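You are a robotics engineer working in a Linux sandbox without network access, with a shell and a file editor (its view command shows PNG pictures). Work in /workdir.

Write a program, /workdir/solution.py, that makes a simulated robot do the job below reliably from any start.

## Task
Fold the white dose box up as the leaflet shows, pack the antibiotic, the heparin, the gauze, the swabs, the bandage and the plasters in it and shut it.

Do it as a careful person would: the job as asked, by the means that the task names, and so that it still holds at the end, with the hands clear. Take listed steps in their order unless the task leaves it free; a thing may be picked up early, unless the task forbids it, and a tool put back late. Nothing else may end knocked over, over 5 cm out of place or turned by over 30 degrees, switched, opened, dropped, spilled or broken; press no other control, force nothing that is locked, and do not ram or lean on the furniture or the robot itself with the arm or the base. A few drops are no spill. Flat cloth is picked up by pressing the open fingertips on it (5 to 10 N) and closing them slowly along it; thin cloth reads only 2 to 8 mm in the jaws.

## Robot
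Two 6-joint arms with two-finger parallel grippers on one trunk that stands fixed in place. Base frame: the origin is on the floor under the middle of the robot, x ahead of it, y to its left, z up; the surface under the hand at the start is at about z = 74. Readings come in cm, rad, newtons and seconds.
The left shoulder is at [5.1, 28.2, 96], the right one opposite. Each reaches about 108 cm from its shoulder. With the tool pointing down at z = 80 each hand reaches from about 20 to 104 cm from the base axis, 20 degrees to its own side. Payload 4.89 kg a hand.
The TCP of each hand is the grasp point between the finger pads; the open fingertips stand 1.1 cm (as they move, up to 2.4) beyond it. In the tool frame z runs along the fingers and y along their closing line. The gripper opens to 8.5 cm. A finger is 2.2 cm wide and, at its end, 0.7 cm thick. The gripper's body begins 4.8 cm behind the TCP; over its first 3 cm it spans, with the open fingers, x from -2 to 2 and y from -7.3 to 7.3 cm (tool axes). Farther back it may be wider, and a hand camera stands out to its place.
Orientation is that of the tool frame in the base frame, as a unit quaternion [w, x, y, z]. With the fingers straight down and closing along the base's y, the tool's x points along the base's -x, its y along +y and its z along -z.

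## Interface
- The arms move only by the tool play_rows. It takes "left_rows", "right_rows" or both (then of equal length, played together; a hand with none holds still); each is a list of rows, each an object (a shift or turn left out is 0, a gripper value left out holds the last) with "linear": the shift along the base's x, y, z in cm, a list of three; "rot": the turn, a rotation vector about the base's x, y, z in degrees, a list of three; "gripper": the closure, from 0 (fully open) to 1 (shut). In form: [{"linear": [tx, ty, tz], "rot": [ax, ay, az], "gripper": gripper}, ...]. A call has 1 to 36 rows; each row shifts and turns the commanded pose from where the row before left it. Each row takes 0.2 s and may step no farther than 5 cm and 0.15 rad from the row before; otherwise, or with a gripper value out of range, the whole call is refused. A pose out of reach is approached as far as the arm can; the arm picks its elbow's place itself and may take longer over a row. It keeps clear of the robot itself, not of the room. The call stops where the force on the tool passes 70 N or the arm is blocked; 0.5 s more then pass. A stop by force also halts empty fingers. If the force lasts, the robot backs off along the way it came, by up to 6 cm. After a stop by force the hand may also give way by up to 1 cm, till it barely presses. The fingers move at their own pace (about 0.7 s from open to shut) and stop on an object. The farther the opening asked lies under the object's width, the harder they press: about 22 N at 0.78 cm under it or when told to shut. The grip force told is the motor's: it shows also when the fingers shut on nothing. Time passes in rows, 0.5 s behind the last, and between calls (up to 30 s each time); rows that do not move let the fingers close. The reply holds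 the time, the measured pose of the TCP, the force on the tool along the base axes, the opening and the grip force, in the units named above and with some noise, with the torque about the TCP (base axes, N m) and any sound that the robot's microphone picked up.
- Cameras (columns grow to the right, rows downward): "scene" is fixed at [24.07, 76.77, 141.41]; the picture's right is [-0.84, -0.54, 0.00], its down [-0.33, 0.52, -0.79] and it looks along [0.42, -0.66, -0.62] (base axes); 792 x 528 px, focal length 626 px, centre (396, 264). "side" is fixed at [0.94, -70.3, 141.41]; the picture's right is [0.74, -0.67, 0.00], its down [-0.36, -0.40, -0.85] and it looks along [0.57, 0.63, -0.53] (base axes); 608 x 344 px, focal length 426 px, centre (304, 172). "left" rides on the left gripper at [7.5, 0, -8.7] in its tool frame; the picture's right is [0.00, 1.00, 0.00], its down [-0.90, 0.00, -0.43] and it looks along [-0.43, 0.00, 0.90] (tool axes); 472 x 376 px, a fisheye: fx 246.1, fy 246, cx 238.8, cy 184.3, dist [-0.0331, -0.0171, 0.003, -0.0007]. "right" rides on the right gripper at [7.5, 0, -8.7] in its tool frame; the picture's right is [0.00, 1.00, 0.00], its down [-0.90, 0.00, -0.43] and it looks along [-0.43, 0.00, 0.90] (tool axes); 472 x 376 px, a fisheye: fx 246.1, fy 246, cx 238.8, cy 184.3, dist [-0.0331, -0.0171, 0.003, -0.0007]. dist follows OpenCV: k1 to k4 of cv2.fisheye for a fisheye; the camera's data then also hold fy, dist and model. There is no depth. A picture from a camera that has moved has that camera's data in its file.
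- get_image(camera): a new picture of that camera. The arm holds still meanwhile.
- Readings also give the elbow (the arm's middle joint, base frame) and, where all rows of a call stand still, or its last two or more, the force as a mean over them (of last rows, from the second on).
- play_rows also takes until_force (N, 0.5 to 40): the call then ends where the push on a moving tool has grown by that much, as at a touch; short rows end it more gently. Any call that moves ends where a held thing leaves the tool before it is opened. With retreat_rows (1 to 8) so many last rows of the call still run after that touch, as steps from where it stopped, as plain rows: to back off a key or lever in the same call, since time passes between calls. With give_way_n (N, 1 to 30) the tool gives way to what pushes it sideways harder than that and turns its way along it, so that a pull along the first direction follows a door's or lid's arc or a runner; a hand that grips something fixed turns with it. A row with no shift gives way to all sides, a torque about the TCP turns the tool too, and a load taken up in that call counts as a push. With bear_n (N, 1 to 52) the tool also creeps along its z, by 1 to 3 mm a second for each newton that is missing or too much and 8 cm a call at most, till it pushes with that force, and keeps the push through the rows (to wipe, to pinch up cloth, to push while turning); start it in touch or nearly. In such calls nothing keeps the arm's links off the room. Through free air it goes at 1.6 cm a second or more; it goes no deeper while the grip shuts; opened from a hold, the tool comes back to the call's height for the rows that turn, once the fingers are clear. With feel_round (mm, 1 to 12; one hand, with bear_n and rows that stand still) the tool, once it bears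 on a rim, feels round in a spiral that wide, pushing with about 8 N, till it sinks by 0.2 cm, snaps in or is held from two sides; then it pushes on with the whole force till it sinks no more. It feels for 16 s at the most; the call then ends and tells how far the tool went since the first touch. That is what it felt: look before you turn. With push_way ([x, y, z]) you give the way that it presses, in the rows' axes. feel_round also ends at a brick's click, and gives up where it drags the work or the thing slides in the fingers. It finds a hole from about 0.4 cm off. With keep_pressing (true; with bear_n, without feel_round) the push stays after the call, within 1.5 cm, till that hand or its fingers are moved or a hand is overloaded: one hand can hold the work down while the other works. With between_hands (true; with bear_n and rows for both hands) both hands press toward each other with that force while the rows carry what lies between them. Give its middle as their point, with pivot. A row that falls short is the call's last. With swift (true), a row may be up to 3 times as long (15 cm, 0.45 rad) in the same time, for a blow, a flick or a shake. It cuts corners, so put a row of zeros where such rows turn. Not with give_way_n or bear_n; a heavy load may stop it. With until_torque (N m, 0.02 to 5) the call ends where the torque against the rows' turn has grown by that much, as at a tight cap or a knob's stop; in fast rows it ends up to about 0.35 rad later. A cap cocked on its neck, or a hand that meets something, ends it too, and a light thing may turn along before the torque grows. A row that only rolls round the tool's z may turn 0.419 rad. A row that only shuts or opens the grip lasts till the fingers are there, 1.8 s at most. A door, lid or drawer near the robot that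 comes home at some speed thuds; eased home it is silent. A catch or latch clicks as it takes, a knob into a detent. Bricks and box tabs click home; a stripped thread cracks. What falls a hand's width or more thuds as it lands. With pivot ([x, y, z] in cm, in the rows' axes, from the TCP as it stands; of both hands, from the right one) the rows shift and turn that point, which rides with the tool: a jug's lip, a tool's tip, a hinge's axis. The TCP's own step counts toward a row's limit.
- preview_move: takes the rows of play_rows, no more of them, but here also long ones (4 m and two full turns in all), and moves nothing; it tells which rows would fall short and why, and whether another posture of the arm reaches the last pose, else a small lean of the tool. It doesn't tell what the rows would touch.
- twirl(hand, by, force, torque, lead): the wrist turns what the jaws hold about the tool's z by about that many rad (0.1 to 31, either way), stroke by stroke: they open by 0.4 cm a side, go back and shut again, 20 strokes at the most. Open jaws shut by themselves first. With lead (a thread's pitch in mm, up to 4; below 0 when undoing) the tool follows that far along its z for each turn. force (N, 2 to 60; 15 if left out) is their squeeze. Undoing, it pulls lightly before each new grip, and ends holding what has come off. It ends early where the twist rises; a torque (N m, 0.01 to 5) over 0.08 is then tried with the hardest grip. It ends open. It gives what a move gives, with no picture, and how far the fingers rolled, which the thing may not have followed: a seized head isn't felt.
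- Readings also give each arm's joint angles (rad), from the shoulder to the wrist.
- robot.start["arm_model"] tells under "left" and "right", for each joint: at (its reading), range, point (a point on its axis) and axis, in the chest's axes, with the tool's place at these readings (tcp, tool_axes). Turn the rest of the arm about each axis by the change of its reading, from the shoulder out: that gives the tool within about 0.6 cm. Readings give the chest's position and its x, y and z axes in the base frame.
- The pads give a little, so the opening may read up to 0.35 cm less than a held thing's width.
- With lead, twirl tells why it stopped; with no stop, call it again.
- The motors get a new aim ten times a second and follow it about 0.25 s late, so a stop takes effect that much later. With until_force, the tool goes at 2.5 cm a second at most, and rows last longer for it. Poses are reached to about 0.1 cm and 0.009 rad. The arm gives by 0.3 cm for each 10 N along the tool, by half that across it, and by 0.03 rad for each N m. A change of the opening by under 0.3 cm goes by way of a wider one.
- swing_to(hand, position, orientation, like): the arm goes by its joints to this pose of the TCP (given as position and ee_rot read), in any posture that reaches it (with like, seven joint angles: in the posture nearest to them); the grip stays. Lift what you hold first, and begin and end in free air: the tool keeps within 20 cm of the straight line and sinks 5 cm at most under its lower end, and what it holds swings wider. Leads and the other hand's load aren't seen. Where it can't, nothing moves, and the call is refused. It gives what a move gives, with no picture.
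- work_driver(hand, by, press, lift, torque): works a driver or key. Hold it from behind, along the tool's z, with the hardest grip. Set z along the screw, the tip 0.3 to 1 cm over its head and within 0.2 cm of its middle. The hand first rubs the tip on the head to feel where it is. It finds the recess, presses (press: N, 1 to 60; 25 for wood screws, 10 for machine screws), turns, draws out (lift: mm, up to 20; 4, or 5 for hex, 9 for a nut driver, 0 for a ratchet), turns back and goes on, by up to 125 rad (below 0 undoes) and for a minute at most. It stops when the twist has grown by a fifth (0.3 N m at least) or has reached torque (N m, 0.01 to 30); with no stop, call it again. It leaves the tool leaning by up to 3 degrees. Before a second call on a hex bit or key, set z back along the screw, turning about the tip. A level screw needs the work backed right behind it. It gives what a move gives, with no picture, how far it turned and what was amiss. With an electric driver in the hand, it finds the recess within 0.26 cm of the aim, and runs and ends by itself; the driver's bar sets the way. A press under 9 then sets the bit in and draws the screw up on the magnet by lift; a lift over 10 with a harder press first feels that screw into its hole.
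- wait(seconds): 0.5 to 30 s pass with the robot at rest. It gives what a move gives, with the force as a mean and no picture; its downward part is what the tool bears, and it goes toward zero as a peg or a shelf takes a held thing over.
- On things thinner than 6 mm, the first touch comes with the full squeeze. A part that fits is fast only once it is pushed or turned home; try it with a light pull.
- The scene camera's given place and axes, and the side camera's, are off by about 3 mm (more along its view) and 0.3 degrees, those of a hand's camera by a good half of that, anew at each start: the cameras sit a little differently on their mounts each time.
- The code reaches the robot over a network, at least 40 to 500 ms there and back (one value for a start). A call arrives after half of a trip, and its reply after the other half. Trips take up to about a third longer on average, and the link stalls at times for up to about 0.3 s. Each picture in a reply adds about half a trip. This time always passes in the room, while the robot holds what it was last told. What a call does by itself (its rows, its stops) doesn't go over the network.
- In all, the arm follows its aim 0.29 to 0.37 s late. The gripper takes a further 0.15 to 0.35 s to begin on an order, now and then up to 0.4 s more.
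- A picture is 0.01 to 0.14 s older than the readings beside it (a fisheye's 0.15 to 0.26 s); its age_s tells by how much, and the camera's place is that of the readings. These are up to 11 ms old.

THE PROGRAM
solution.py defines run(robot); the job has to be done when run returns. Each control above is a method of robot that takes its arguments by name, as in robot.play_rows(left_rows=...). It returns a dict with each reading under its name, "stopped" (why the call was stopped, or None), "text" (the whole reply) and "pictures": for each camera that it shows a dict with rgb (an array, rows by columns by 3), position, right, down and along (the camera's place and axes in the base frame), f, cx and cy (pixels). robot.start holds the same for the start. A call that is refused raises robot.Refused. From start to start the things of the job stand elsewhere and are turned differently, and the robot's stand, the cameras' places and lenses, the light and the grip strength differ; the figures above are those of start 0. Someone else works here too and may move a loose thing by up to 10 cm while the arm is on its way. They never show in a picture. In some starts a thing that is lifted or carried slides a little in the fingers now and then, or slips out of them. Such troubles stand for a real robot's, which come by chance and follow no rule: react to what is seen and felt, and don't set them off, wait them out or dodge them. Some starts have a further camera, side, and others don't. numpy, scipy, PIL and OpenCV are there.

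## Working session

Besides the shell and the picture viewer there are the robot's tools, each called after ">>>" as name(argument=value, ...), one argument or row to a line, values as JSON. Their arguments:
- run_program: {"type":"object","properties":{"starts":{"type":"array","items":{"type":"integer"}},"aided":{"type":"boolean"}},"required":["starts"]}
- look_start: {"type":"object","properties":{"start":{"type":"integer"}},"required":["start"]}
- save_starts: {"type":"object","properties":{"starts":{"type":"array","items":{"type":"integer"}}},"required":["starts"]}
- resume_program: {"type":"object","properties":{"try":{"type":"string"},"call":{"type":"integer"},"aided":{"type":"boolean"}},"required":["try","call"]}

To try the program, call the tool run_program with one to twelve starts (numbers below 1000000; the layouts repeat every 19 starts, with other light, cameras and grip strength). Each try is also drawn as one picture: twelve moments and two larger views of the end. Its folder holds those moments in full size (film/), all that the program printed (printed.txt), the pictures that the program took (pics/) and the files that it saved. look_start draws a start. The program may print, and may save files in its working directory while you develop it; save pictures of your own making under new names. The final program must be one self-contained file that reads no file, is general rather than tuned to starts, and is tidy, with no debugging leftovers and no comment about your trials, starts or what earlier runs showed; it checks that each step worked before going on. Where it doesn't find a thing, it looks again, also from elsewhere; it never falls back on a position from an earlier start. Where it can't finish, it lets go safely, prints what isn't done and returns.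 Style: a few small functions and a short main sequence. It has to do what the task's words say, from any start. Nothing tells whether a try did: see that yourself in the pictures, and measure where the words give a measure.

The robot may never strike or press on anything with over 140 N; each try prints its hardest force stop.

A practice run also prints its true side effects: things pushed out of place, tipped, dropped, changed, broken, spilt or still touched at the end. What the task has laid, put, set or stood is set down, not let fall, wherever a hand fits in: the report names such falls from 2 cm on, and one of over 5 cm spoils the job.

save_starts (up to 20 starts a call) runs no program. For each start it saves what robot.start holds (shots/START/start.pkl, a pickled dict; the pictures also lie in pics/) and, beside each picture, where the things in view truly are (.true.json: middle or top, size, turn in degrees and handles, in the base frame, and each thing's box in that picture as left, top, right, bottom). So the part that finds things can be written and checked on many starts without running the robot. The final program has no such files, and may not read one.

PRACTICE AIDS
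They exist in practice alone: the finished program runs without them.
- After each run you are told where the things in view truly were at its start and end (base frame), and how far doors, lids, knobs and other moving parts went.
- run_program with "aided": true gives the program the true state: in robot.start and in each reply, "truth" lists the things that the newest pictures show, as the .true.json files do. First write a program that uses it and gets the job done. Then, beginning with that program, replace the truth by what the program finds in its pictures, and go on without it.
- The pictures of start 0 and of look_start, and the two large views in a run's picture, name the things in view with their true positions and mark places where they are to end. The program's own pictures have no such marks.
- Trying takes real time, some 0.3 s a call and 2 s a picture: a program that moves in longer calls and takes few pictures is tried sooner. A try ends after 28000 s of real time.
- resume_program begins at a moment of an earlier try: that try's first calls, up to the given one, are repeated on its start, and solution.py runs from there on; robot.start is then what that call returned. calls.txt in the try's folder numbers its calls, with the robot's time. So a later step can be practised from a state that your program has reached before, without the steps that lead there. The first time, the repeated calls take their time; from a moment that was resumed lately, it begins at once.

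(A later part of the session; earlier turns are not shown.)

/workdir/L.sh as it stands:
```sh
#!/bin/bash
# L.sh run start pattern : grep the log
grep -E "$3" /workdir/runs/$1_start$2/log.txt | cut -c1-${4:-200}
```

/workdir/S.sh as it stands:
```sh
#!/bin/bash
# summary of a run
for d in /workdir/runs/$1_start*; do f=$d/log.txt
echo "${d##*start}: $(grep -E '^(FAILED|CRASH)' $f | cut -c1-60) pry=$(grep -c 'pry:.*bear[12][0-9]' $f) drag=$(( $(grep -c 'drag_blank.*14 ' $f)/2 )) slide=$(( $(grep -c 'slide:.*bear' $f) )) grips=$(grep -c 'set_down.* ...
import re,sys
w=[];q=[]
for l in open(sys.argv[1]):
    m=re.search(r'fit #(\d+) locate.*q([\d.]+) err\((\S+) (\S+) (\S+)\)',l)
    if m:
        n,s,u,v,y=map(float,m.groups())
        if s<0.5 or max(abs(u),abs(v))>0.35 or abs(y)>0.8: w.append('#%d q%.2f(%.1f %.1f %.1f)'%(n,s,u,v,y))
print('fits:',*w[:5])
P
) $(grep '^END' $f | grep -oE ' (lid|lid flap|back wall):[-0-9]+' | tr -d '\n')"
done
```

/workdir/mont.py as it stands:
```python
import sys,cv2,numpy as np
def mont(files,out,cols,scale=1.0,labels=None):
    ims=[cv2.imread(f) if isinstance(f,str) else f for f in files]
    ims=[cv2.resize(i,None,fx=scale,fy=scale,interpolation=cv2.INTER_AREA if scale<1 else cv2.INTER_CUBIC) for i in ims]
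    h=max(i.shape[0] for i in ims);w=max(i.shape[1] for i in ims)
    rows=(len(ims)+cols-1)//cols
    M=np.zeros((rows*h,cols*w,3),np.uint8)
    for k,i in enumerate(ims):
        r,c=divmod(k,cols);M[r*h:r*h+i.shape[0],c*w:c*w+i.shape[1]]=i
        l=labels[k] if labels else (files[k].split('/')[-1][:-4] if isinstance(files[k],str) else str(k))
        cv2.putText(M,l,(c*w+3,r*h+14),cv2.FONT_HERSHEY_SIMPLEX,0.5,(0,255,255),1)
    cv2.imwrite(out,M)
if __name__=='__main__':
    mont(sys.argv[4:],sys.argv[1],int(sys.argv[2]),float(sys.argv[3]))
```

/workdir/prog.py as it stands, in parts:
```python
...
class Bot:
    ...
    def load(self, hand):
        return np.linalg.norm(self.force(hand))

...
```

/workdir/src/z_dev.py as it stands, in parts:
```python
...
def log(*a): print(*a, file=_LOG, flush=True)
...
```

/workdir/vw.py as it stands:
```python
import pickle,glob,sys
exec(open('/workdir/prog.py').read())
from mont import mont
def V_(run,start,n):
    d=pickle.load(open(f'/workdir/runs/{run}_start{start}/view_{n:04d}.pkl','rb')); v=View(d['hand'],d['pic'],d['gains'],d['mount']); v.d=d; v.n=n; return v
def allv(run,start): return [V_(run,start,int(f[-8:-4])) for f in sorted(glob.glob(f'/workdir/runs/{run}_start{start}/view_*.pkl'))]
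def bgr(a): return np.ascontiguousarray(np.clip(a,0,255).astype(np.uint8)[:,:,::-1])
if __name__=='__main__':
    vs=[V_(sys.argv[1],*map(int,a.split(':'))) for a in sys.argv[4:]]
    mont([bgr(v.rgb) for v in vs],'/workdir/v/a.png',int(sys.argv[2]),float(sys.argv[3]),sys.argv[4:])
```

```bash
cd /workdir; ./S.sh 051; for s in 8 10 9 11 12 13; do echo == $s; ./L.sh 051 $s "shows" 100 | awk '{print $2,$3,$4,$6,$8}' | tr '\n' ';'; echo; done; ./L.sh 051 8 "." 220 | tail -60
```

```text
10:  pry=7 drag=2 slide=0 grips=6 tabs=5 reach= fits: #187 q0.79(0.1 0.8 0.0) #198 q0.73(-0.1 0.9 0.3) #216 q0.97(0.0 1.0 -0.0)  lid flap:88 lid:93 back wall:89
11:  pry=7 drag=1 slide=2 grips=7 tabs=4 reach= fits: #190 q0.78(-0.1 1.0 0.3) #201 q0.77(0.1 1.0 -0.0) #218 q1.00(0.1 1.1 -0.0)  lid flap:87 lid:93 back wall:89
12:  pry=7 drag=2 slide=6 grips=6 tabs=5 reach= fits: #186 q0.73(-0.2 0.8 0.2) #197 q0.77(0.0 0.8 -0.1) #214 q1.00(0.0 1.0 -0.1)  lid flap:86 lid:94 back wall:88
13:  pry=7 drag=5 slide=0 grips=8 tabs=5 reach= fits: #240 q0.76(-0.2 1.0 0.4) #251 q0.75(0.1 0.9 -0.0) #269 q1.00(0.1 1.2 -0.2)  lid flap:88 lid:92 back wall:90
8: FAILED the front wall cannot be held pry=8 drag=3 slide=2 grips=7 tabs=4 reach= fits: #226 q0.72(-0.2 0.8 0.1) #237 q0.78(0.1 0.9 -0.2) #254 q1.00(0.1 1.0 -0.2) #405 q0.62(0.1 -3.0 -0.2) #408 q0.46(0.2 -3.0 -0.0)  lid flap:78 lid:-2 back wall:5
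9:  pry=11 drag=3 slide=4 grips=7 tabs=4 reach=#395release:558.rise #397pack_box:1030.rise  fits: #215 q0.77(-0.1 0.8 0.1) #226 q0.77(-0.1 0.8 -0.0) #271 q1.00(0.0 0.9 -0.1)  lid:92 lid flap:88 back wall:88
== 8
#92 crease:793 True 0.55 0.909;#104 crease:793 False 0.94 1.021;#114 crease:793 True 0.32 0.953;#130 fold_ears:834 True 0.65 0.973;#137 fold_ears:834 True 0.50 0.958;#189 fold_ears:834 True 0.56 0.975;#196 fold_ears:834 True 0.48 0.956;#218 raise_back_wall:978 True 0.48 0.979;#235 crease:793 True 0.61 0.966;#246 crease:793 True 0.71 0.976;#263 crease:793 True 0.43 0.984;
== 10
#62 crease:793 True 0.59 0.998;#74 crease:793 True 0.56 1.014;#90 fold_ears:834 True 0.65 1.007;#97 fold_ears:834 True 0.54 0.992;#150 fold_ears:834 True 0.60 0.989;#157 fold_ears:834 True 0.51 0.986;#179 raise_back_wall:978 True 0.53 0.997;#196 crease:793 True 0.67 0.991;#208 crease:793 True 0.64 0.980;#225 crease:793 True 0.66 0.900;
== 9
#92 crease:793 True 0.55 0.988;#104 crease:793 True 0.58 1.021;#120 fold_ears:834 True 0.69 0.984;#127 fold_ears:834 True 0.52 0.989;#178 fold_ears:834 True 0.60 0.993;#185 fold_ears:834 True 0.52 0.997;#207 raise_back_wall:978 True 0.49 0.989;#224 crease:793 True 0.79 0.972;#235 crease:793 False 1.03 0.895;#242 crease:793 False 1.04 0.899;#249 crease:793 False 1.03 0.908;#256 crease:793 False 1.03 0.912;#263 crease:793 True 0.91 0.969;#280 crease:793 True 0.52 0.975;
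== 11
#66 crease:793 True 0.56 0.930;#78 crease:793 True 0.60 0.939;#94 fold_ears:834 True 0.67 0.966;#101 fold_ears:834 True 0.48 0.957;#153 fold_ears:834 True 0.58 0.951;#160 fold_ears:834 True 0.50 0.963;#182 raise_back_wall:978 True 0.53 0.956;#199 crease:793 True 0.61 0.964;#210 crease:793 True 0.72 0.973;#227 crease:793 True 0.44 0.956;
== 12
#62 crease:793 True 0.56 0.983;#74 crease:793 True 0.55 0.967;#90 fold_ears:834 True 0.64 0.976;#97 fold_ears:834 True 0.51 0.985;#149 fold_ears:834 True 0.57 0.979;#156 fold_ears:834 True 0.49 0.982;#178 raise_back_wall:978 True 0.47 0.960;#195 crease:793 True 0.62 0.973;#206 crease:793 True 0.72 0.970;#223 crease:793 True 0.40 0.980;
== 13
#116 crease:793 True 0.53 0.927;#128 crease:793 True 0.18 1.009;#144 fold_ears:834 True 0.66 0.977;#151 fold_ears:834 True 0.51 0.972;#203 fold_ears:834 True 0.49 0.947;#210 fold_ears:834 True 0.47 0.984;#232 raise_back_wall:978 True 0.52 0.967;#249 crease:793 True 0.72 0.975;#261 crease:793 True 0.82 0.974;#278 crease:793 True 0.53 0.973;
#366 791.5 slide:543 r(32.58 -48.46 3.74) F(-0.3 0.1 1.2) o0.00 | err(0.04 0.03 -0.2) wt80 fw90 rfe90 iw100 llw100 lfe90 lf78 rs90 
#367 793.3 slide:544 r(32.78 -48.65 2.33) F(0.6 -0.3 0.0) o0.00 | err(0.04 0.03 -0.2) wt80 fw90 rfe90 iw100 lfe90 llw100 lf78 rs90 !! stopped in row 1 (right hand): F
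#368 794.9 slide:545.bear7 r(32.78 -48.62 2.30) F(-0.7 0.7 6.9) o0.00 | err(0.04 0.03 -0.2) wt80 fw90 rfe90 iw100 lfe90 llw100 lf78 rs90 
#369 797.3 slide:546.bear7 r(26.39 -48.67 2.31) F(3.7 -0.3 8.3) o0.00 | err(0.04 0.03 -0.2) wt80 llw100 fw90 lf78 rfe90 iw100 lfe90 
#370 798.6 slide:548.rise r(26.15 -48.66 4.49) F(0.7 0.3 0.3) o0.00 | err(0.04 0.03 -0.2) wt80 llw100 lf78 fw90 rfe90 iw100 lfe90 
#371 800.4 slide:549 r(19.60 -52.50 18.48) F(0.5 -1.1 0.0) o0.00 | err(0.04 0.03 -0.2) lf78 wt80 fw90 rfe90 iw100 llw100 lfe90 
#372 801.6 sight_pack:486.rise r(19.50 -52.53 21.07) F(0.1 0.0 0.1) o0.00 | err(0.04 0.03 -0.2) wt80 lf78 fw90 rfe90 iw100 lfe90 llw100 
#373 803.7 sight_pack:487 r(8.92 -49.71 21.91) F(0.0 -0.2 -1.0) o0.00 | err(0.04 0.03 -0.2) lf78 wt80 llw100 fw90 rfe90 iw100 lfe90 
#374 805.9 sight_pack:490.look r(25.26 -56.18 20.83) F(-0.0 0.8 1.0) o0.00 | err(0.04 0.03 -0.2) wt80 fw90 rfe90 iw100 lfe90 lf78 llw100 rs90 
   pack #375 plasters (91.2 -40.8 -61) err(0.07 0.03 -0)
#376 808.4 pick:570 r(26.63 -49.18 3.52) F(-0.1 -1.0 -0.2) o6.15 | err(0.04 0.03 -0.2) wt80 llw100 fw90 rfe90 iw100 lf78 lfe90 
#377 810.5 pick:571 r(26.62 -48.96 0.13) F(0.7 0.0 -1.0) o6.11 | err(0.04 0.03 -0.2) wt80 llw100 fw90 rfe90 iw100 lf78 lfe90 
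#378 812.8 pick:572 r(26.62 -48.99 0.30) F(-0.4 0.4 0.6) o4.49 g9 | err(0.04 0.03 -0.2) wt80 llw100 fw90 rfe90 iw100 lf78 lfe90 
#379 814.2 pick:573 r(26.67 -49.10 3.58) F(-0.3 -0.4 -0.5) o4.49 g9 | err(0.04 0.03 -0.2) wt80 llw100 fw90 rfe90 iw100 lf78 lfe90 
#380 817.1 put_in:1008 r(6.87 -49.25 20.96) F(0.7 -0.4 -0.6) o4.49 g9 | err(0.04 0.03 -0.2) lf78 wt80 llw100 fw90 rfe90 iw100 lfe90 
#381 820.0 put_in:1011 r(-0.09 -23.41 20.92) F(-1.2 0.1 -0.6) o4.13 | err(0.04 0.03 -0.2) lf78 rlw97 llw100 bw26 rbe89 lbe89 wt80 !! heard: thud stopped in row 11 (right hand): the held thing left the tool; the commanded
#382 821.2 pack_box:1030.rise r(-0.09 -23.56 22.10) F(0.2 -0.2 -0.1) o4.13 | err(0.04 0.03 -0.2) lf78 rlw97 llw100 bw26 rbe89 lbe89 wt80 
#383 823.6 locate:439.look r(2.44 0.02 22.94) F(-0.1 0.1 0.4) o0.00 | err(0.04 0.03 -0.4) wt80 ls89 iw100 fw90 lbe89 lfe90 rs90 rfe90 
   fit #384 locate:440 (65.5 8.8 -1.1) q0.90 err(0.07 0.05 -0.4) wt80 ls89 iw100 fw90 lbe89 lfe90 rs90 rbe89
   pack #384 plasters None None
#385 826.8 survey:465.look l(-6.14 11.21 32.12) F(1.6 0.1 0.5) o0.00 r(-5.55 -28.83 31.78) F(-1.0 -0.4 -0.5) o0.00 | err(0.07 0.05 -0.2) lf78 rlw97 wt80 llw100 rfe90 iw100 fw90 
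#388 830.2 survey:465.look l(9.40 33.37 31.68) F(0.8 0.1 0.1) o0.00 r(11.13 -50.83 31.87) F(-0.1 -0.2 0.4) o0.00 | err(0.07 0.05 -0.2) lf78 wt80 llw100 lfe90 fw90 iw100 rfe90 
#391 833.0 sight_pack:487 r(2.41 -34.66 22.08) F(-0.6 0.5 -0.6) o0.00 | err(0.07 0.05 -0.2) lf78 llw100 rlw97 bw26 lbe89 rbe89 wt80 
#392 835.3 sight_pack:490.look r(5.44 -42.00 20.74) F(0.1 0.0 -1.0) o0.00 | err(0.07 0.05 -0.2) lf78 llw100 rlw97 bw26 wt80 lbe89 lfe90 
   pack #393 plasters (67.5 -26.2 -30) err(-0.00 0.10 0)
#394 838.3 pick:570 r(2.65 -34.83 3.51) F(-0.2 0.4 0.1) o6.16 | err(0.30 -2.65 -0.5) lf83 lid-2 llw100 rlw97 bw10 lbe89 rbe89 wt80 
#395 840.4 pick:571 r(2.77 -34.85 0.38) F(-0.3 0.2 -0.4) o6.16 | err(0.38 -3.05 -1.0) lf88 lid-2 llw100 rlw97 bw2 lbe89 rbe89 wt80 
#396 842.7 pick:572 r(2.66 -35.02 0.32) F(-0.2 -0.0 3.3) o4.45 g10 | err(0.40 -3.05 -0.6) lf78 lid-2 llw100 rlw97 bw2 lbe89 rbe89 wt80 
#397 844.1 pick:573 r(2.61 -34.99 3.40) F(0.2 -0.7 -0.5) o4.45 g9 | err(0.40 -3.05 -0.6) lf78 lid-2 llw100 rlw97 bw3 lbe89 rbe89 wt80 
#398 846.4 put_in:1008 r(2.57 -34.98 21.06) F(-0.2 0.5 -0.3) o4.45 g10 | err(0.40 -3.05 -0.6) lf78 llw100 lid-2 rlw97 bw4 lbe89 wt80 rbe89 
#399 849.4 put_in:1011 r(-5.57 -3.53 20.84) F(1.1 0.6 -0.1) o4.45 g10 | err(0.40 -3.05 -0.6) rbe89 rs90 bw4 wt80 lbe89 iw100 rfe90 fw90 
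#400 851.2 set_down:583 r(-5.45 -3.69 3.64) F(0.4 -0.3 3.2) o4.45 g10 | err(0.50 -3.04 -0.6) rbe84 bw5 rs92 lbe89 rfe90 iw100 wt79 fw90 
#401 852.5 set_down:584 r(-5.46 -3.77 3.63) F(0.7 0.1 2.6) o4.45 g10 | err(0.50 -3.04 -0.5) rbe83 bw5 rs91 lbe89 rfe90 iw100 wt79 fw90 !! stopped in row 2 (right hand): F
#402 853.9 release:557 r(-5.51 -3.75 3.63) F(0.4 -0.7 -0.4) o5.60 | err(0.57 -2.95 -1.1) rbe80 bw5 rs91 lbe89 rfe90 iw100 wt79 fw90 
#403 855.7 release:558.rise r(-5.59 -3.90 21.02) F(0.5 0.4 -0.6) o5.60 | err(0.58 -2.85 -1.0) rbe80 rs91 bw5 wt79 lbe89 iw100 rfe90 fw90 
#404 857.6 locate:439.look r(2.52 0.04 22.99) F(0.3 -0.1 0.4) o0.00 | err(0.58 -2.85 -1.0) wt79 lbe89 ls89 iw100 fw90 lfe90 rbe80 rs91 
   fit #405 locate:440 (65.0 8.6 -0.3) q0.62 err(0.09 -3.02 -0.2) wt79 lbe89 ls89 iw100 fw90 lfe90 rbe80 rs91
   pack #405 plasters (59.7 4.9 0) err(0.01 -0.07 -1)
== shut the lid #405 
#406 861.4 park:432 r(-4.11 -47.79 23.93) F(0.2 -0.3 0.5) o0.00 | err(0.08 -3.02 -0.3) lf78 rlw97 wt79 lid-2 lfe90 llw100 fw90 iw100 
#407 864.6 locate:439.look l(2.60 1.89 18.90) F(-0.1 -0.3 0.5) o0.00 | err(0.09 -3.02 -0.2) wt79 ls89 lbe89 iw100 fw90 lfe90 rs91 rbe80 
   fit #408 locate:440 (65.1 8.6 -0.1) q0.46 err(0.17 -2.99 -0.0) wt79 ls89 lbe89 iw100 fw90 lfe90 rs91 rbe80
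#409 869.0 hold_front:1043 l(3.90 9.54 6.55) F(-1.1 -0.7 0.3) o0.00 | err(0.17 -2.99 -0.0) wt79 iw100 lfe90 fw90 ls89 rfe90 rs91 lbe89 
#410 871.4 hold_front:1044.hold_down18 l(3.89 9.59 2.18) F(-2.8 0.6 9.2) o0.00 | err(0.17 -2.99 -0.0) iw100 wt79 lfe90 fw90 ls89 rfe90 rs91 lbe89 
#411 872.9 locate:437.rise l(3.86 9.59 11.37) F(0.5 0.6 0.1) o0.00 | err(0.17 -2.99 -0.0) wt79 iw100 lfe90 fw90 ls89 rfe90 rs91 lbe89 
#412 876.5 locate:439.look l(2.43 2.00 18.75) F(0.2 0.3 0.0) o0.00 | err(0.17 -2.99 -0.0) wt79 ls89 lbe89 iw100 fw90 lfe90 rs91 rbe80 
   fit #413 locate:440 (65.0 8.6 -0.4) q0.47 err(0.15 -2.99 -0.3) wt79 ls89 lbe89 iw100 fw90 lfe90 rs91 rbe80
#414 880.9 hold_front:1043 l(4.13 9.50 6.79) F(0.6 0.9 0.7) o0.00 | err(0.15 -2.99 -0.3) wt79 iw100 lfe90 fw90 ls89 rfe90 lbe89 rs91 
#415 883.3 hold_front:1044.hold_down18 l(4.10 9.52 2.22) F(-1.8 0.9 5.5) o0.00 | err(0.15 -2.99 -0.3) lfe90 iw100 wt79 fw90 ls89 rfe90 rs91 lbe89 
#416 885.0 locate:437.rise l(4.24 9.48 11.49) F(-0.4 -0.7 1.0) o0.00 | err(0.15 -2.99 -0.3) wt79 lfe90 iw100 fw90 ls89 rfe90 lbe89 rs91 
#417 888.7 locate:439.look l(2.36 2.09 18.58) F(-0.4 1.4 -0.2) o0.00 | err(0.15 -2.99 -0.3) wt79 ls89 iw100 lbe89 fw90 lfe90 rs91 rbe80 
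   fit #418 locate:440 (65.0 8.6 -0.2) q0.43 err(0.15 -2.96 -0.1) wt79 ls89 iw100 lbe89 fw90 lfe90 rs91 rbe80
   fit #418 locate:442 (66.8 -6.3 3.0) q0.35 err(1.97 -17.89 3.1) wt79 ls89 iw100 lbe89 fw90 lfe90 rs91 rbe80
#419 891.4 locate:439.look l(3.80 -2.92 23.06) F(-0.9 0.1 -0.9) o0.00 | err(0.14 -2.99 -0.4) lbe89 ls89 wt79 rbe80 bw5 iw100 lfe90 fw90 
   fit #420 locate:440 (65.1 8.7 -0.0) q0.60 err(0.21 -2.88 -0.0) lbe89 ls89 wt79 rbe80 bw5 iw100 lfe90 fw90
#421 894.8 hold_front:1043 l(3.89 9.48 6.53) F(0.6 1.4 0.8) o0.00 | err(0.21 -2.88 0.1) wt79 iw100 lfe90 fw90 ls89 rfe90 rs91 lbe89 
#422 897.2 hold_front:1044.hold_down18 l(3.87 9.48 2.17) F(-3.1 0.2 9.7) o0.00 | err(0.21 -2.88 0.1) iw100 wt79 lfe90 fw90 ls89 rfe90 rs91 lbe89 
FAILED the front wall cannot be held
#423 899.2 let_go:1123.rise l(3.85 9.44 21.32) F(0.8 0.3 -0.2) o0.00 | err(0.21 -2.88 0.1) wt79 iw100 lfe90 fw90 ls89 rfe90 rs91 lbe89 
END {'antibiotic': ([65.9, 15.5, 75.4], 0), 'heparin': ([66.0, 7.4, 75.3], 0), 'gauze': ([59.3, 14.9, 75.3], 0), 'swabs': ([71.5, 14.9, 75.4], 0), 'bandage': ([71.5, 7.7, 75.5], 0), 'plasters': ([59.8, 5.0, 75.2], 0)} ri
```

View /workdir/runs/051_start8/film.png

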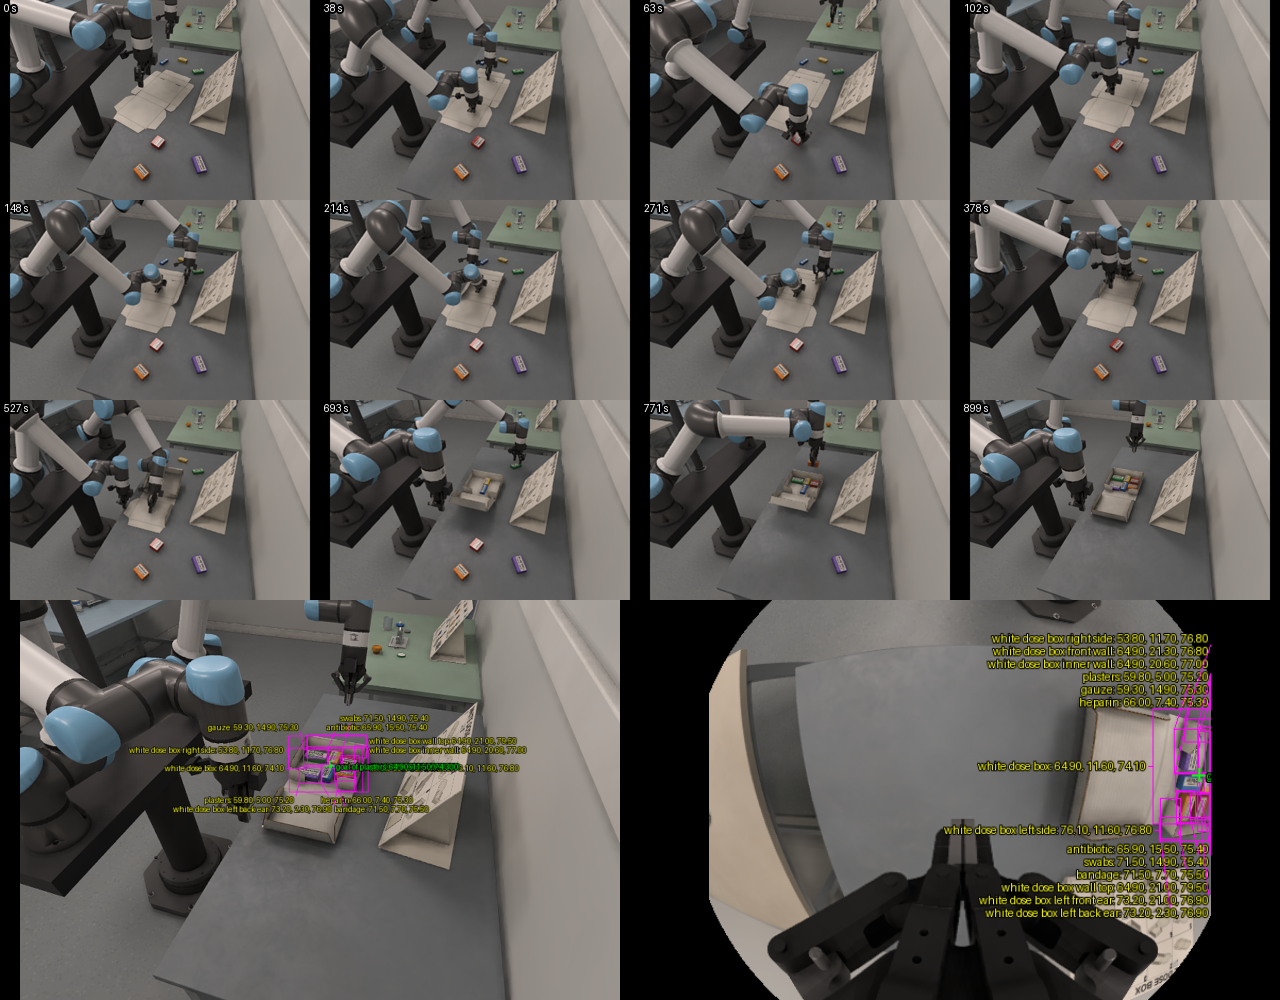

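```bash
cd /workdir && nproc
grep -H "held thing" runs/04[4-6]_*/log.txt runs/051_*/log.txt | cut -c1-170; echo; for s in 8 10 9 11 12 13; do echo -n "$s: "; grep "raise_back_wall\|pry" runs/051_start$s/log.txt | grep -oE " lid-?[0-9]+" | tr -d '\n'; echo; done
python3 - <<'E'
import glob,pickle,numpy as np
for d in sorted(glob.glob('runs/04[4-6]_start*')+glob.glob('runs/051_start*')):
    last={}
    out=[]
    for f in sorted(glob.glob(d+'/view_*.pkl')):
        v=pickle.load(open(f,'rb'))
        for k,t in v['truth'].items():
            if k in('antibiotic','heparin','gauze','swabs','bandage','plasters',''):
                c=np.array(t['centre'][:2])
                if k in last and np.linalg.norm(c-last[k][0])>1.5 and int(f[-8:-4])<60: out.append(f"{k or 'box'}@{last[k][1]}-{f[-8:-4]}:{np.linalg.norm(c-last[k][0]):.0f}")
                last[k]=(c,f[-7:-4])
    print(d,out)
E
```

```text
2
runs/044_start0/log.txt:#276 581.8 put_in:981 l(-3.86 10.94 7.71) F(-0.1 1.0 -0.9) o0.00 | err(-0.21 0.11 0.3) wt78 iw102 fw90 rfe90 lfe90 rs90 ls90 rbe89 !! stopped in r
runs/046_start8/log.txt:#169 357.9 fold_ear:803 r(-10.31 -5.51 4.42) F(-0.2 1.1 1.0) o2.19 | err(-0.06 0.28 -0.7) iw101 rbe93 fw90 wt78 rs91 rfe90 lfe90 ls89 !! stopped i
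runs/046_start8/log.txt:#261 574.4 put_in:988 l(-1.39 12.40 7.55) F(-0.3 0.9 0.6) o2.80 | err(0.20 0.01 0.1) wt78 fw90 iw101 rfe90 lfe90 rs91 ls89 lf80 !! stopped in row 
runs/051_start8/log.txt:#381 820.0 put_in:1011 r(-0.09 -23.41 20.92) F(-1.2 0.1 -0.6) o4.13 | err(0.04 0.03 -0.2) lf78 rlw97 llw100 bw26 rbe89 lbe89 wt80 !! heard: thud s
runs/051_start9/log.txt:#296 705.8 put_in:1011 l(0.95 3.93 7.25) F(0.1 0.3 0.2) o3.14 | err(0.02 0.09 -0.0) wt80 iw99 fw90 lfe90 rfe90 ls89 rs90 lbe89 !! stopped in row 2

8:  lid13 lid12 lid11 lid10 lid10
10:  lid12 lid11 lid11 lid10 lid9
9:  lid12 lid11 lid11 lid10 lid9
11:  lid12 lid11 lid11 lid10 lid9
12:  lid12 lid11 lid10 lid10 lid9
13:  lid12 lid11 lid11 lid10 lid9
runs/044_start0 ['bandage@024-0035:6', 'heparin@035-0045:3', 'box@049-0058:2']
runs/044_start16 ['antibiotic@024-0035:15', 'box@039-0048:2']
runs/044_start5 ['antibiotic@024-0035:3', 'bandage@035-0047:9', 'gauze@047-0057:4']
runs/044_start6 ['swabs@024-0035:19']
runs/045_start1 ['gauze@024-0033:4', 'swabs@033-0043:2', 'box@047-0056:2']
runs/045_start2 ['swabs@024-0035:8']
runs/045_start3 ['gauze@024-0033:4', 'gauze@040-0049:3']
runs/045_start4 ['swabs@024-0035:9', 'antibiotic@035-0046:56']
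runs/045_start5 ['antibiotic@024-0035:3', 'bandage@035-0047:9', 'gauze@047-0057:4']
runs/045_start6 ['swabs@024-0035:19']
runs/046_start10 ['box@021-0030:6']
runs/046_start2 ['swabs@024-0034:6', 'box@038-0047:3']
runs/046_start3 ['box@021-0030:4']
runs/046_start4 ['swabs@024-0034:9', 'box@038-0047:7']
runs/046_start7 ['heparin@024-0034:7', 'box@038-0047:2']
runs/046_start8 ['box@021-0030:2', 'swabs@037-0047:2']
runs/051_start10 ['box@021-0030:6']
runs/051_start11 ['heparin@024-0034:8', 'box@038-0047:7']
runs/051_start12 ['box@021-0030:6']
runs/051_start13 ['heparin@024-0035:14', 'swabs@035-0045:7', 'box@049-0058:3']
runs/051_start8 ['box@021-0030:2', 'swabs@037-0047:2']
runs/051_start9 ['swabs@024-0034:15', 'box@038-0047:6']
```

```bash
cd /workdir && ./L.sh 051 9 "#(22[0-9]|23[0-6]|26[0-4]) " 190; ./L.sh 051 9 "#39[3-8] " 260; python3 vw.py 051 3 1.0 9:224 9:235 9:263 8:104 8:405 8:408
```

```text
#220 507.3 crease:788 r(8.05 -25.28 0.91) F(3.1 0.5 4.5) o0.02 | err(-0.07 0.76 0.1) llw172 lf1 bw21 lbe89 rbe89 ls89 
#221 511.1 crease:789.wait l(-0.14 -26.08 0.39) F(-9.5 5.3 50.0) o0.01 r(8.04 -25.29 0.91) F(3.8 0.6 3.9) o0.02 | err(-0.07 0.76 0.1) llw172 lf1 bw21 lbe89 rbe89 ls89 
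#222 513.3 crease:790 r(13.87 -26.03 8.80) F(0.1 -1.0 -0.6) o0.02 | err(-0.07 0.76 -0.1) llw100 lf1 bw21 rbe89 lbe89 rs90 
#223 517.1 crease:793.look r(0.21 -27.44 18.87) F(-0.5 0.2 -0.6) o0.02 | err(-0.07 0.76 -0.1) llw100 lf1 bw21 rbe89 lbe89 rs90 
   shows #224 crease:793 True level 0.79 warm 0.972 llw100 lf1 bw21 rbe89 lbe89 rs90
#225 521.5 locate:439.look r(2.43 -34.87 14.99) F(-0.3 -0.6 0.3) o0.02 | err(-0.07 0.76 -0.1) llw100 lf1 bw21 rbe89 lbe89 rs90 
   fit #226 locate:440 (69.3 8.7 2.8) q0.77 err(-0.08 0.76 -0.0) llw100 lf1 bw21 rbe89 lbe89 rs90
#227 524.7 pry:758 r(-16.95 -26.74 0.52) F(-0.7 -0.6 0.1) o0.02 | err(-0.08 0.76 -0.0) llw100 lf1 bw21 rbe89 lbe89 rs90 
#228 526.8 pry:759.bear5 r(-16.93 -26.77 0.01) F(-3.1 -2.5 9.2) o0.02 | err(-0.08 0.76 -0.0) llw100 lf1 bw21 rbe89 lbe89 rs90 
#229 529.5 pry:763.bear16 r(-16.23 -26.70 0.00) F(-16.7 1.1 10.4) o0.02 | err(-0.08 0.76 -0.0) llw100 lf1 bw21 rbe89 lbe89 rs90 
#230 534.1 pry:765 r(-14.90 -26.71 3.19) F(-17.0 -2.5 9.8) o0.02 | err(-0.08 0.76 -0.0) rlw46 llw100 lf1 bw21 rbe89 lbe89 rs90 
#231 537.7 crease:788 r(-7.91 -25.54 1.13) F(-2.5 0.3 3.3) o0.02 | err(-0.08 0.76 -0.0) rlw169 llw100 lf1 bw21 rbe89 lbe89 rs90 
#232 541.5 crease:789.wait l(-0.05 -26.12 0.37) F(-7.9 3.2 49.0) o0.01 r(-7.88 -25.54 1.12) F(-2.1 0.8 2.2) o0.02 | err(-0.08 0.76 -0.0) rlw169 llw100 lf1 bw21 rbe89 lbe89 rs90 
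#233 543.6 crease:790 r(-14.14 -26.03 9.15) F(0.9 1.0 0.9) o0.02 | err(-0.08 0.76 -0.0) rlw98 llw100 lf1 bw21 rbe89 lbe89 rs90 
#234 547.4 crease:793.look r(0.08 -27.54 19.00) F(-0.2 -0.6 -0.5) o0.02 | err(-0.08 0.76 -0.0) rlw98 llw100 lf1 bw21 rbe89 lbe89 rs90 
   shows #235 crease:793 False level 1.03 warm 0.895 rlw98 llw100 lf1 bw21 rbe89 lbe89 rs90
#236 551.9 pry:758 r(-17.02 -26.75 0.43) F(-0.8 0.2 -0.3) o0.02 | err(-0.08 0.76 -0.0) rlw98 llw100 lf1 bw21 rbe89 lbe89 rs90 
#260 619.0 pry:765 r(-13.57 -26.39 3.11) F(-0.4 -0.4 0.3) o0.02 | err(-0.18 0.86 0.0) rlw98 llw100 lf1 bw21 rbe89 lbe89 rs90 
#261 620.1 crease:792 r(-14.67 -26.38 6.09) F(-0.2 0.5 -0.7) o0.02 | err(-0.18 0.86 0.0) rlw98 llw100 lf1 bw21 rbe89 lbe89 rs90 
#262 623.9 crease:793.look r(0.01 -27.59 18.98) F(0.1 0.1 0.3) o0.02 | err(-0.18 0.86 0.0) rlw98 llw100 lf1 bw21 rbe89 lbe89 rs90 
   shows #263 crease:793 True level 0.91 warm 0.969 rlw98 llw100 lf1 bw21 rbe89 lbe89 rs90
#264 627.8 pin_lid:987 r(0.04 -48.02 21.89) F(-1.3 -0.0 0.1) o0.02 | err(-0.18 0.86 0.0) rlw98 llw100 lf1 bw21 rbe89 lbe89 rs90 
#393 898.5 set_down:584 r(6.66 3.28 1.09) F(-0.3 0.1 0.5) o4.78 g9 | err(0.21 0.11 0.1) ls89 lfe90 iw99 wt80 fw90 lbe89 rfe90 bw22 !! stopped in row 9 (right hand): F
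#394 900.2 release:557 r(6.65 3.28 1.09) F(0.5 -1.3 -0.9) o5.93 | err(0.21 0.11 0.1) ls89 lfe90 iw99 wt80 fw90 lbe89 rfe90 bw22 
#395 902.6 release:558.rise r(6.70 3.50 19.79) F(0.0 0.8 -0.4) o5.93 | err(0.21 0.11 0.1) wt80 ls89 lfe90 iw99 fw90 lbe89 rfe90 rs90 !! right hand out of reach, approached as far as the arm can: row 6 (row 6: joint 3 at its end (1 is at the shoulder); short by
#396 904.1 release:558.rise r(6.47 3.33 20.96) F(1.1 -1.0 0.3) o5.93 | err(0.21 0.11 0.1) wt80 ls89 lfe90 iw99 fw90 lbe89 rfe90 rs90 
#397 905.3 pack_box:1030.rise r(6.47 3.33 20.93) F(0.5 -0.3 0.4) o5.93 | err(0.21 0.11 0.1) wt80 ls89 lfe90 iw99 fw90 lbe89 rfe90 rs90 !! right hand out of reach, approached as far as the arm can: row 1 (row 1: joint 3 at its end (1 is at the shoulder); short 
#398 907.0 pack_box:1030.rise r(6.34 3.18 22.03) F(0.5 -0.5 0.2) o5.93 | err(0.21 0.11 0.1) wt80 ls89 lfe90 iw99 fw90 lbe89 rfe90 rs90 
```

View /workdir/v/a.png

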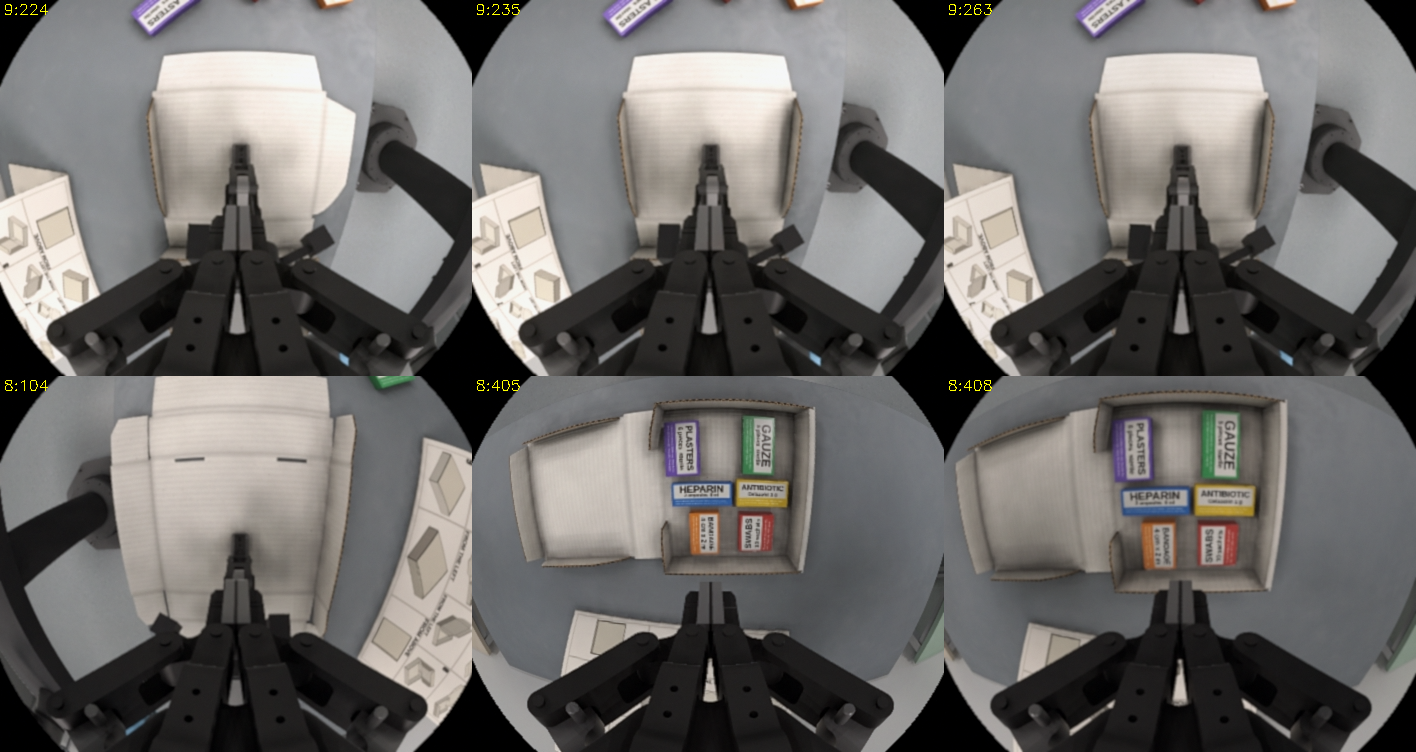

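```bash
cd /workdir && ./L.sh 051 9 "#(29[0-9]|30[0-9]|31[0-9]) " 250; ./L.sh 044 0 "#(27[3-9]|28[0-3]) " 250;  ./L.sh 046 8 "#(25[8-9]|26[0-9]) " 200; cat vw.py
```

```text
   pack #290 antibiotic (69.7 55.3 80) err(0.06 0.08 -1)
#291 691.6 pick:570 l(2.45 46.74 3.44) F(-0.5 -0.1 1.2) o5.18 | err(0.02 0.09 -0.1) lf78 rlw98 lid-1 llw100 fw90 wt80 lfe90 iw99 
#292 693.9 pick:571 l(2.46 46.58 0.25) F(0.1 -0.0 0.9) o5.18 | err(0.02 0.09 -0.1) lf78 rlw98 lid-1 llw100 fw90 wt80 lfe90 iw99 
#293 696.3 pick:572 l(2.46 46.60 0.25) F(-0.9 0.3 2.3) o3.56 g9 | err(0.02 0.09 -0.1) lf78 rlw98 lid-1 llw100 fw90 wt80 lfe90 iw99 
#294 697.9 pick:573 l(2.44 46.37 3.39) F(0.3 0.2 -0.1) o3.56 g10 | err(0.02 0.09 -0.1) lf78 rlw98 lid-1 llw100 fw90 wt80 lfe90 iw99 
#295 699.5 put_in:1008 l(2.44 46.57 7.63) F(0.4 0.6 -0.6) o3.56 g10 | err(0.02 0.09 -0.1) lf78 rlw98 lid-1 llw100 wt80 fw90 iw99 lfe90 
#296 705.8 put_in:1011 l(0.95 3.93 7.25) F(0.1 0.3 0.2) o3.14 | err(0.02 0.09 -0.0) wt80 iw99 fw90 lfe90 rfe90 ls89 rs90 lbe89 !! stopped in row 21 (left hand): the held thing left the tool; the commanded pose is now the measured one
#297 707.7 pack_box:1030.rise l(0.88 3.99 21.91) F(0.5 -0.2 0.1) o3.14 | err(0.02 0.09 -0.1) wt80 iw99 fw90 lf78 lfe90 rfe90 ls89 rs90 
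#298 711.5 locate:439.look l(2.56 -0.09 23.00) F(-0.5 0.9 0.5) o0.00 | err(0.02 0.09 -0.1) wt80 lf78 ls89 iw99 fw90 lfe90 lbe89 rs90 
   fit #299 locate:440 (69.6 8.7 2.9) q0.86 err(0.15 0.11 0.0) wt80 lf78 ls89 iw99 fw90 lfe90 lbe89 rs90
   pack #299 antibiotic (70.4 12.9 -88) err(0.21 0.30 -1)
#300 714.5 survey:465.look l(-9.62 11.80 31.65) F(-0.7 -0.2 -0.2) o0.00 r(-11.41 -28.01 31.96) F(-0.2 -0.1 -0.8) o0.02 | err(0.15 0.11 -0.0) lf78 rlw98 wt80 lid-1 rfe90 iw99 fw90 rs90 
#303 718.2 survey:465.look l(7.46 33.06 32.22) F(0.4 0.4 0.3) o0.00 r(3.44 -51.00 31.99) F(-0.1 0.0 0.0) o0.02 | err(0.15 0.11 -0.0) lf78 wt80 llw100 lfe90 lid-1 fw90 iw99 rlw98 
#306 722.4 locate:439.look l(2.49 -0.15 18.84) F(-0.5 -0.9 0.1) o0.00 | err(0.15 0.11 0.0) wt80 ls89 iw99 fw90 lfe90 lbe89 rs90 rfe90 
   fit #307 locate:440 (69.6 8.7 2.8) q0.83 err(0.07 0.07 -0.1) wt80 ls89 iw99 fw90 lfe90 lbe89 rs90 rbe89
#308 724.3 sight_pack:486.rise l(2.61 -0.14 20.95) F(-0.3 0.7 0.1) o0.00 | err(0.07 0.07 -0.1) wt80 ls89 iw99 fw90 lbe89 lfe90 rs90 rbe89 
#309 726.2 sight_pack:487 l(1.09 3.71 22.11) F(-1.2 0.3 -0.7) o0.00 | err(0.07 0.07 -0.1) wt80 iw99 fw90 lfe90 ls89 rfe90 rs90 lbe89 
#310 728.6 sight_pack:490.look l(3.96 10.69 20.84) F(-0.6 0.8 -0.3) o0.00 | err(0.07 0.07 -0.1) wt80 iw99 fw90 lfe90 rfe90 ls89 rs90 lbe89 
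   pack #311 antibiotic (70.3 12.7 -87) err(0.07 0.10 0)
#312 734.8 pick:570 l(0.79 4.03 3.44) F(0.2 -0.0 -0.2) o5.20 | err(0.07 0.07 -0.1) wt80 iw99 fw90 lfe90 rfe90 ls89 rs90 lbe89 
#313 737.0 pick:571 l(1.15 4.07 0.25) F(-0.5 0.9 -1.0) o5.20 | err(0.07 0.07 -0.1) iw99 fw90 wt80 lfe90 rfe90 ls89 rs90 lbe89 
#314 738.8 pick:572 l(0.89 3.98 0.29) F(0.1 -0.0 0.7) o3.55 g8 | err(0.07 0.07 -0.1) iw99 fw90 wt80 lfe90 rfe90 ls89 rs90 lbe89 
#315 740.4 pick:573 l(0.77 3.98 3.49) F(-0.3 -0.3 -0.6) o3.55 g8 | err(0.07 0.07 -0.1) wt80 iw99 fw90 lfe90 rfe90 ls89 rs90 lbe89 
#316 742.0 put_in:1008 l(0.88 3.97 7.42) F(0.2 0.3 -0.5) o3.55 g8 | err(0.07 0.07 -0.1) wt80 iw99 fw90 lfe90 rfe90 ls89 rs90 lbe89 
#317 743.3 put_in:1011 l(1.04 4.01 7.52) F(0.1 -0.0 -0.7) o3.55 g8 | err(0.07 0.07 -0.1) wt80 iw99 fw90 lfe90 rfe90 ls89 rs90 lbe89 
#318 744.6 set_down:583 l(0.93 3.90 3.58) F(-0.1 0.5 0.2) o3.55 g8 | err(0.07 0.07 -0.1) wt80 iw99 fw90 lfe90 rfe90 ls89 rs90 lbe89 
#319 747.6 set_down:584 l(0.98 3.92 0.26) F(-0.3 0.0 0.4) o3.55 g8 | err(0.07 0.07 -0.1) iw99 fw90 wt80 lfe90 rfe90 ls89 rs90 lbe89 !! stopped in row 10 (left hand): F
#273 576.5 pick:494 l(0.08 30.19 0.15) F(-0.6 -0.4 0.0) o4.12 | err(-0.21 0.11 0.3) fw90 wt78 iw102 rfe90 lfe90 lf88 rs90 ls90 
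#274 578.0 pick:495 l(0.10 30.20 3.50) F(1.4 0.2 0.3) o4.12 | err(-0.21 0.11 0.3) fw90 wt78 iw102 rfe90 lfe90 lf88 rs90 ls90 
#275 579.4 put_in:978 l(0.14 30.23 7.54) F(0.1 -0.2 0.0) o4.12 | err(-0.21 0.11 0.3) wt78 fw90 iw102 lf88 rfe90 lfe90 rlw89 lid-2 
#276 581.8 put_in:981 l(-3.86 10.94 7.71) F(-0.1 1.0 -0.9) o0.00 | err(-0.21 0.11 0.3) wt78 iw102 fw90 rfe90 lfe90 rs90 ls90 rbe89 !! stopped in row 9 (left hand): the held thing left the tool; the commanded pose is now the measured one
#277 583.5 pack_box:1000.rise l(-3.94 11.25 22.17) F(0.0 -0.1 0.4) o0.00 | err(-0.21 0.11 0.3) wt78 iw102 rfe90 fw90 lf88 lfe90 rs90 ls90 
#278 585.7 locate:422.look l(7.47 -0.18 22.60) F(0.3 -0.6 -0.5) o0.00 | err(-0.21 0.11 0.3) ls90 wt78 lf88 lbe89 lfe90 iw102 fw90 bw22 
   fit #279 locate:423 (63.2 8.8 -3.3) q0.65 err(-0.24 0.11 0.3) ls90 wt78 lf88 lbe89 lfe90 iw102 fw90 bw22
   pack #279 gauze None None
#280 588.4 survey:448.look l(-4.38 10.89 31.87) F(0.0 -0.5 -0.2) o0.00 r(-1.88 -28.91 31.78) F(-0.1 -0.5 -0.3) o0.00 | err(-0.24 0.11 0.3) lf88 rlw89 wt78 lid-2 llw99 iw102 rfe90 fw90 
#283 591.4 survey:448.look l(10.61 33.97 32.07) F(-0.2 -0.6 0.7) o0.00 r(15.07 -50.16 32.04) F(0.2 0.3 0.2) o0.00 | err(-0.24 0.11 0.3) lf88 llw99 wt78 lfe90 fw90 iw102 lid-2 rfe90 
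#258 568.5 pick:561 l(-3.66 30.26 0.29) F(-0.2 0.5 0.7) o3.21 g10 | err(0.20 0.01 0.1) fw90 wt78 rfe90 iw101 lf80 lfe90 rs91 rlw90 
#259 569.9 pick:562 l(-3.72 30.26 3.45) F(-0.7 -0.3 -0.1) o3.21 g10 | err(0.20 0.01 0.1) fw90 wt78 rfe90 iw101 lf80 lfe90 rs91 rlw90 
#260 571.4 put_in:985 l(-3.61 30.39 7.72) F(0.2 0.5 -0.4) o3.17 g9 | err(0.20 0.01 0.1) wt78 fw90 rfe90 iw101 lf80 lfe90 rs91 rlw90 
#261 574.4 put_in:988 l(-1.39 12.40 7.55) F(-0.3 0.9 0.6) o2.80 | err(0.20 0.01 0.1) wt78 fw90 iw101 rfe90 lfe90 rs91 ls89 lf80 !! stopped in row 12 (left hand): the held thing left the tool; the comm
#262 576.0 pack_box:1007.rise l(-1.29 12.35 21.93) F(0.5 -0.3 0.2) o2.80 | err(0.20 0.01 0.1) wt78 iw101 fw90 lf80 rfe90 lfe90 rs91 ls89 
#263 578.0 locate:428.look l(2.52 0.04 22.79) F(0.0 0.2 0.0) o0.01 | err(0.20 0.01 0.1) wt78 lf80 ls89 iw101 fw90 lfe90 rs91 rfe90 
   fit #264 locate:429 (66.9 9.0 11.2) q0.89 err(0.18 -0.02 -0.0) wt78 lf80 ls89 iw101 fw90 lfe90 rs91 rfe90
   pack #264 heparin None None
#265 581.1 survey:454.look l(-5.19 12.39 31.96) F(0.5 -0.1 -0.6) o0.01 r(-12.76 -27.01 31.87) F(-0.3 0.6 0.5) o0.00 | err(0.18 -0.02 -0.1) lf80 rlw90 wt78 rfe90 iw101 fw90 lfe90 
#268 584.4 survey:454.look l(14.69 30.71 32.12) F(1.2 1.1 0.1) o0.01 r(-1.50 -51.60 31.90) F(0.5 0.0 0.7) o0.00 | err(0.18 -0.02 -0.1) lf80 lfe90 wt78 rlw90 fw90 llw99 iw101 
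import pickle,glob,sys
exec(open('/workdir/prog.py').read())
from mont import mont
def V_(run,start,n):
    d=pickle.load(open(f'/workdir/runs/{run}_start{start}/view_{n:04d}.pkl','rb')); v=View(d['hand'],d['pic'],d['gains'],d['mount']); v.d=d; v.n=n; return v
def allv(run,start): return [V_(run,start,int(f[-8:-4])) for f in sorted(glob.glob(f'/workdir/runs/{run}_start{start}/view_*.pkl'))]
def bgr(a): return np.ascontiguousarray(np.clip(a,0,255).astype(np.uint8)[:,:,::-1])
if __name__=='__main__':
    vs=[V_(sys.argv[1],*map(int,a.split(':'))) for a in sys.argv[4:]]
    mont([bgr(v.rgb) for v in vs],'/workdir/v/a.png',int(sys.argv[2]),float(sys.argv[3]),sys.argv[4:])
```

```bash
cd /workdir && python3 - <<'E'
import glob,pickle,re,numpy as np
for d in sorted(glob.glob('runs/04[4-6]_start*')+glob.glob('runs/051_start*')):
    L=open(d+'/log.txt').read().split('\n')
    tags={}
    for l in L:
        m=re.match(r'#(\d+) \S+ (\w+)',l)
        if m: tags[int(m[1])]=m[2]
    sight={int(m[1]):m[2] for l in L for m in [re.search(r'pack #(\d+) (\w+)',l)] if m}
    last={}; out=[]
    for f in sorted(glob.glob(d+'/view_*.pkl')):
        v=pickle.load(open(f,'rb')); n=int(f[-8:-4])
        for k,t in v['truth'].items():
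            if k in('antibiotic','heparin','gauze','swabs','bandage','plasters',''):
                c=np.array(t['centre'][:2])
                if k in last and np.linalg.norm(c-last[k][0])>1.5:
                    ts={tags[i] for i in range(last[k][1],n) if i in tags}
                    mine = any(sight.get(i)==k for i in range(last[k][1]-8,n)) and ts&{'pick','slide'} if k else ts&{'drag_blank'}
                    if not mine: out.append(f"{k or 'box'}@{last[k][1]}-{n}:{np.linalg.norm(c-last[k][0]):.0f}{sorted(ts-{'survey','locate','park'})[:3]}")
                last[k]=(c,n)
    print(d[5:],out)
E
```

```text
044_start0 []
044_start16 []
044_start5 []
044_start6 []
045_start1 []
045_start2 []
045_start3 []
045_start4 []
045_start5 []
045_start6 []
046_start10 []
046_start2 []
046_start3 []
046_start4 []
046_start7 []
046_start8 []
051_start10 []
051_start11 []
051_start12 []
051_start13 []
051_start8 ["box@393-405:3['pick', 'put_in', 'release']", "antibiotic@393-405:3['pick', 'put_in', 'release']", "heparin@393-405:3['pick', 'put_in', 'release']", "gauze@393-405:3['pick', 'put_in', 'release']", "swabs@393-405:3['pick', 'put_in', 'release']", "bandage@393-405:3['pick', 'put_in', 'release']"]
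051_start9 []
```

```bash
cd /workdir && python3 - <<'E'
import glob,pickle,re,numpy as np
for d in sorted(glob.glob('runs/04[4-6]_start*')+glob.glob('runs/051_start*')):
    L=open(d+'/log.txt').read().split('\n')
    tags={}
    for l in L:
        m=re.match(r'#(\d+) \S+ (\w+)',l)
        if m: tags[int(m[1])]=m[2]
    last={}; out=[]
    for f in sorted(glob.glob(d+'/view_*.pkl')):
        v=pickle.load(open(f,'rb')); n=int(f[-8:-4])
        for k,t in v['truth'].items():
            if k in('antibiotic','heparin','gauze','swabs','bandage','plasters',''):
                c=np.array(t['centre'][:2])
                if k in last and np.linalg.norm(c-last[k][0])>1.0:
                    ts={tags[i] for i in range(last[k][1],n) if i in tags}
                    if not ts&{'set_down','slide','drag_blank','put_in'}: out.append(f"{k or 'box'}@{last[k][1]}-{n}:{np.linalg.norm(c-last[k][0]):.0f}{sorted(ts-{'survey','locate','park'})[:4]}")
                last[k]=(c,n)
    picks=sum(1 for l in L if re.search(r' pick:\d+ .*g\d',l))//2
    print(d[5:],picks,out,[l[:60] for l in L if ' pick:' in l and 'stopped' in l])
E
grep -h -i "moved\|someone" runs/04[4-6]_start*/printed.txt runs/051*/printed.txt runs/051*/calls.txt | head
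```

```text
044_start0 0 [] []
044_start16 0 [] []
044_start5 0 ["antibiotic@250-258:5['pick', 'release', 'sight_pack']"] ['#252 517.7 pick:493 l(-12.45 28.95 1.76) F(0.1 0.4 1.7) o5.4']
044_start6 0 [] []
045_start1 0 [] []
045_start2 0 [] []
045_start3 0 [] []
045_start4 0 [] []
045_start5 0 ["bandage@313-324:7['pick', 'release', 'sight_pack']"] []
045_start6 0 [] []
046_start10 0 [] []
046_start2 7 [] []
046_start3 7 [] []
046_start4 7 [] []
046_start7 7 ["bandage@271-281:5['pick', 'release', 'sight_pack']"] []
046_start8 8 ["box@166-180:1['crease_lid', 'fold_ear', 'pin']"] []
051_start10 6 [] []
051_start11 7 [] []
051_start12 6 ["bandage@304-314:6['pick', 'release', 'sight_pack']"] []
051_start13 8 ["antibiotic@288-298:8['pick', 'release', 'sight_pack']"] []
051_start8 8 ["gauze@305-315:8['pick', 'release', 'sight_pack']"] []
051_start9 8 ["bandage@403-413:8['pick', 'release', 'sight_pack']"] []
```

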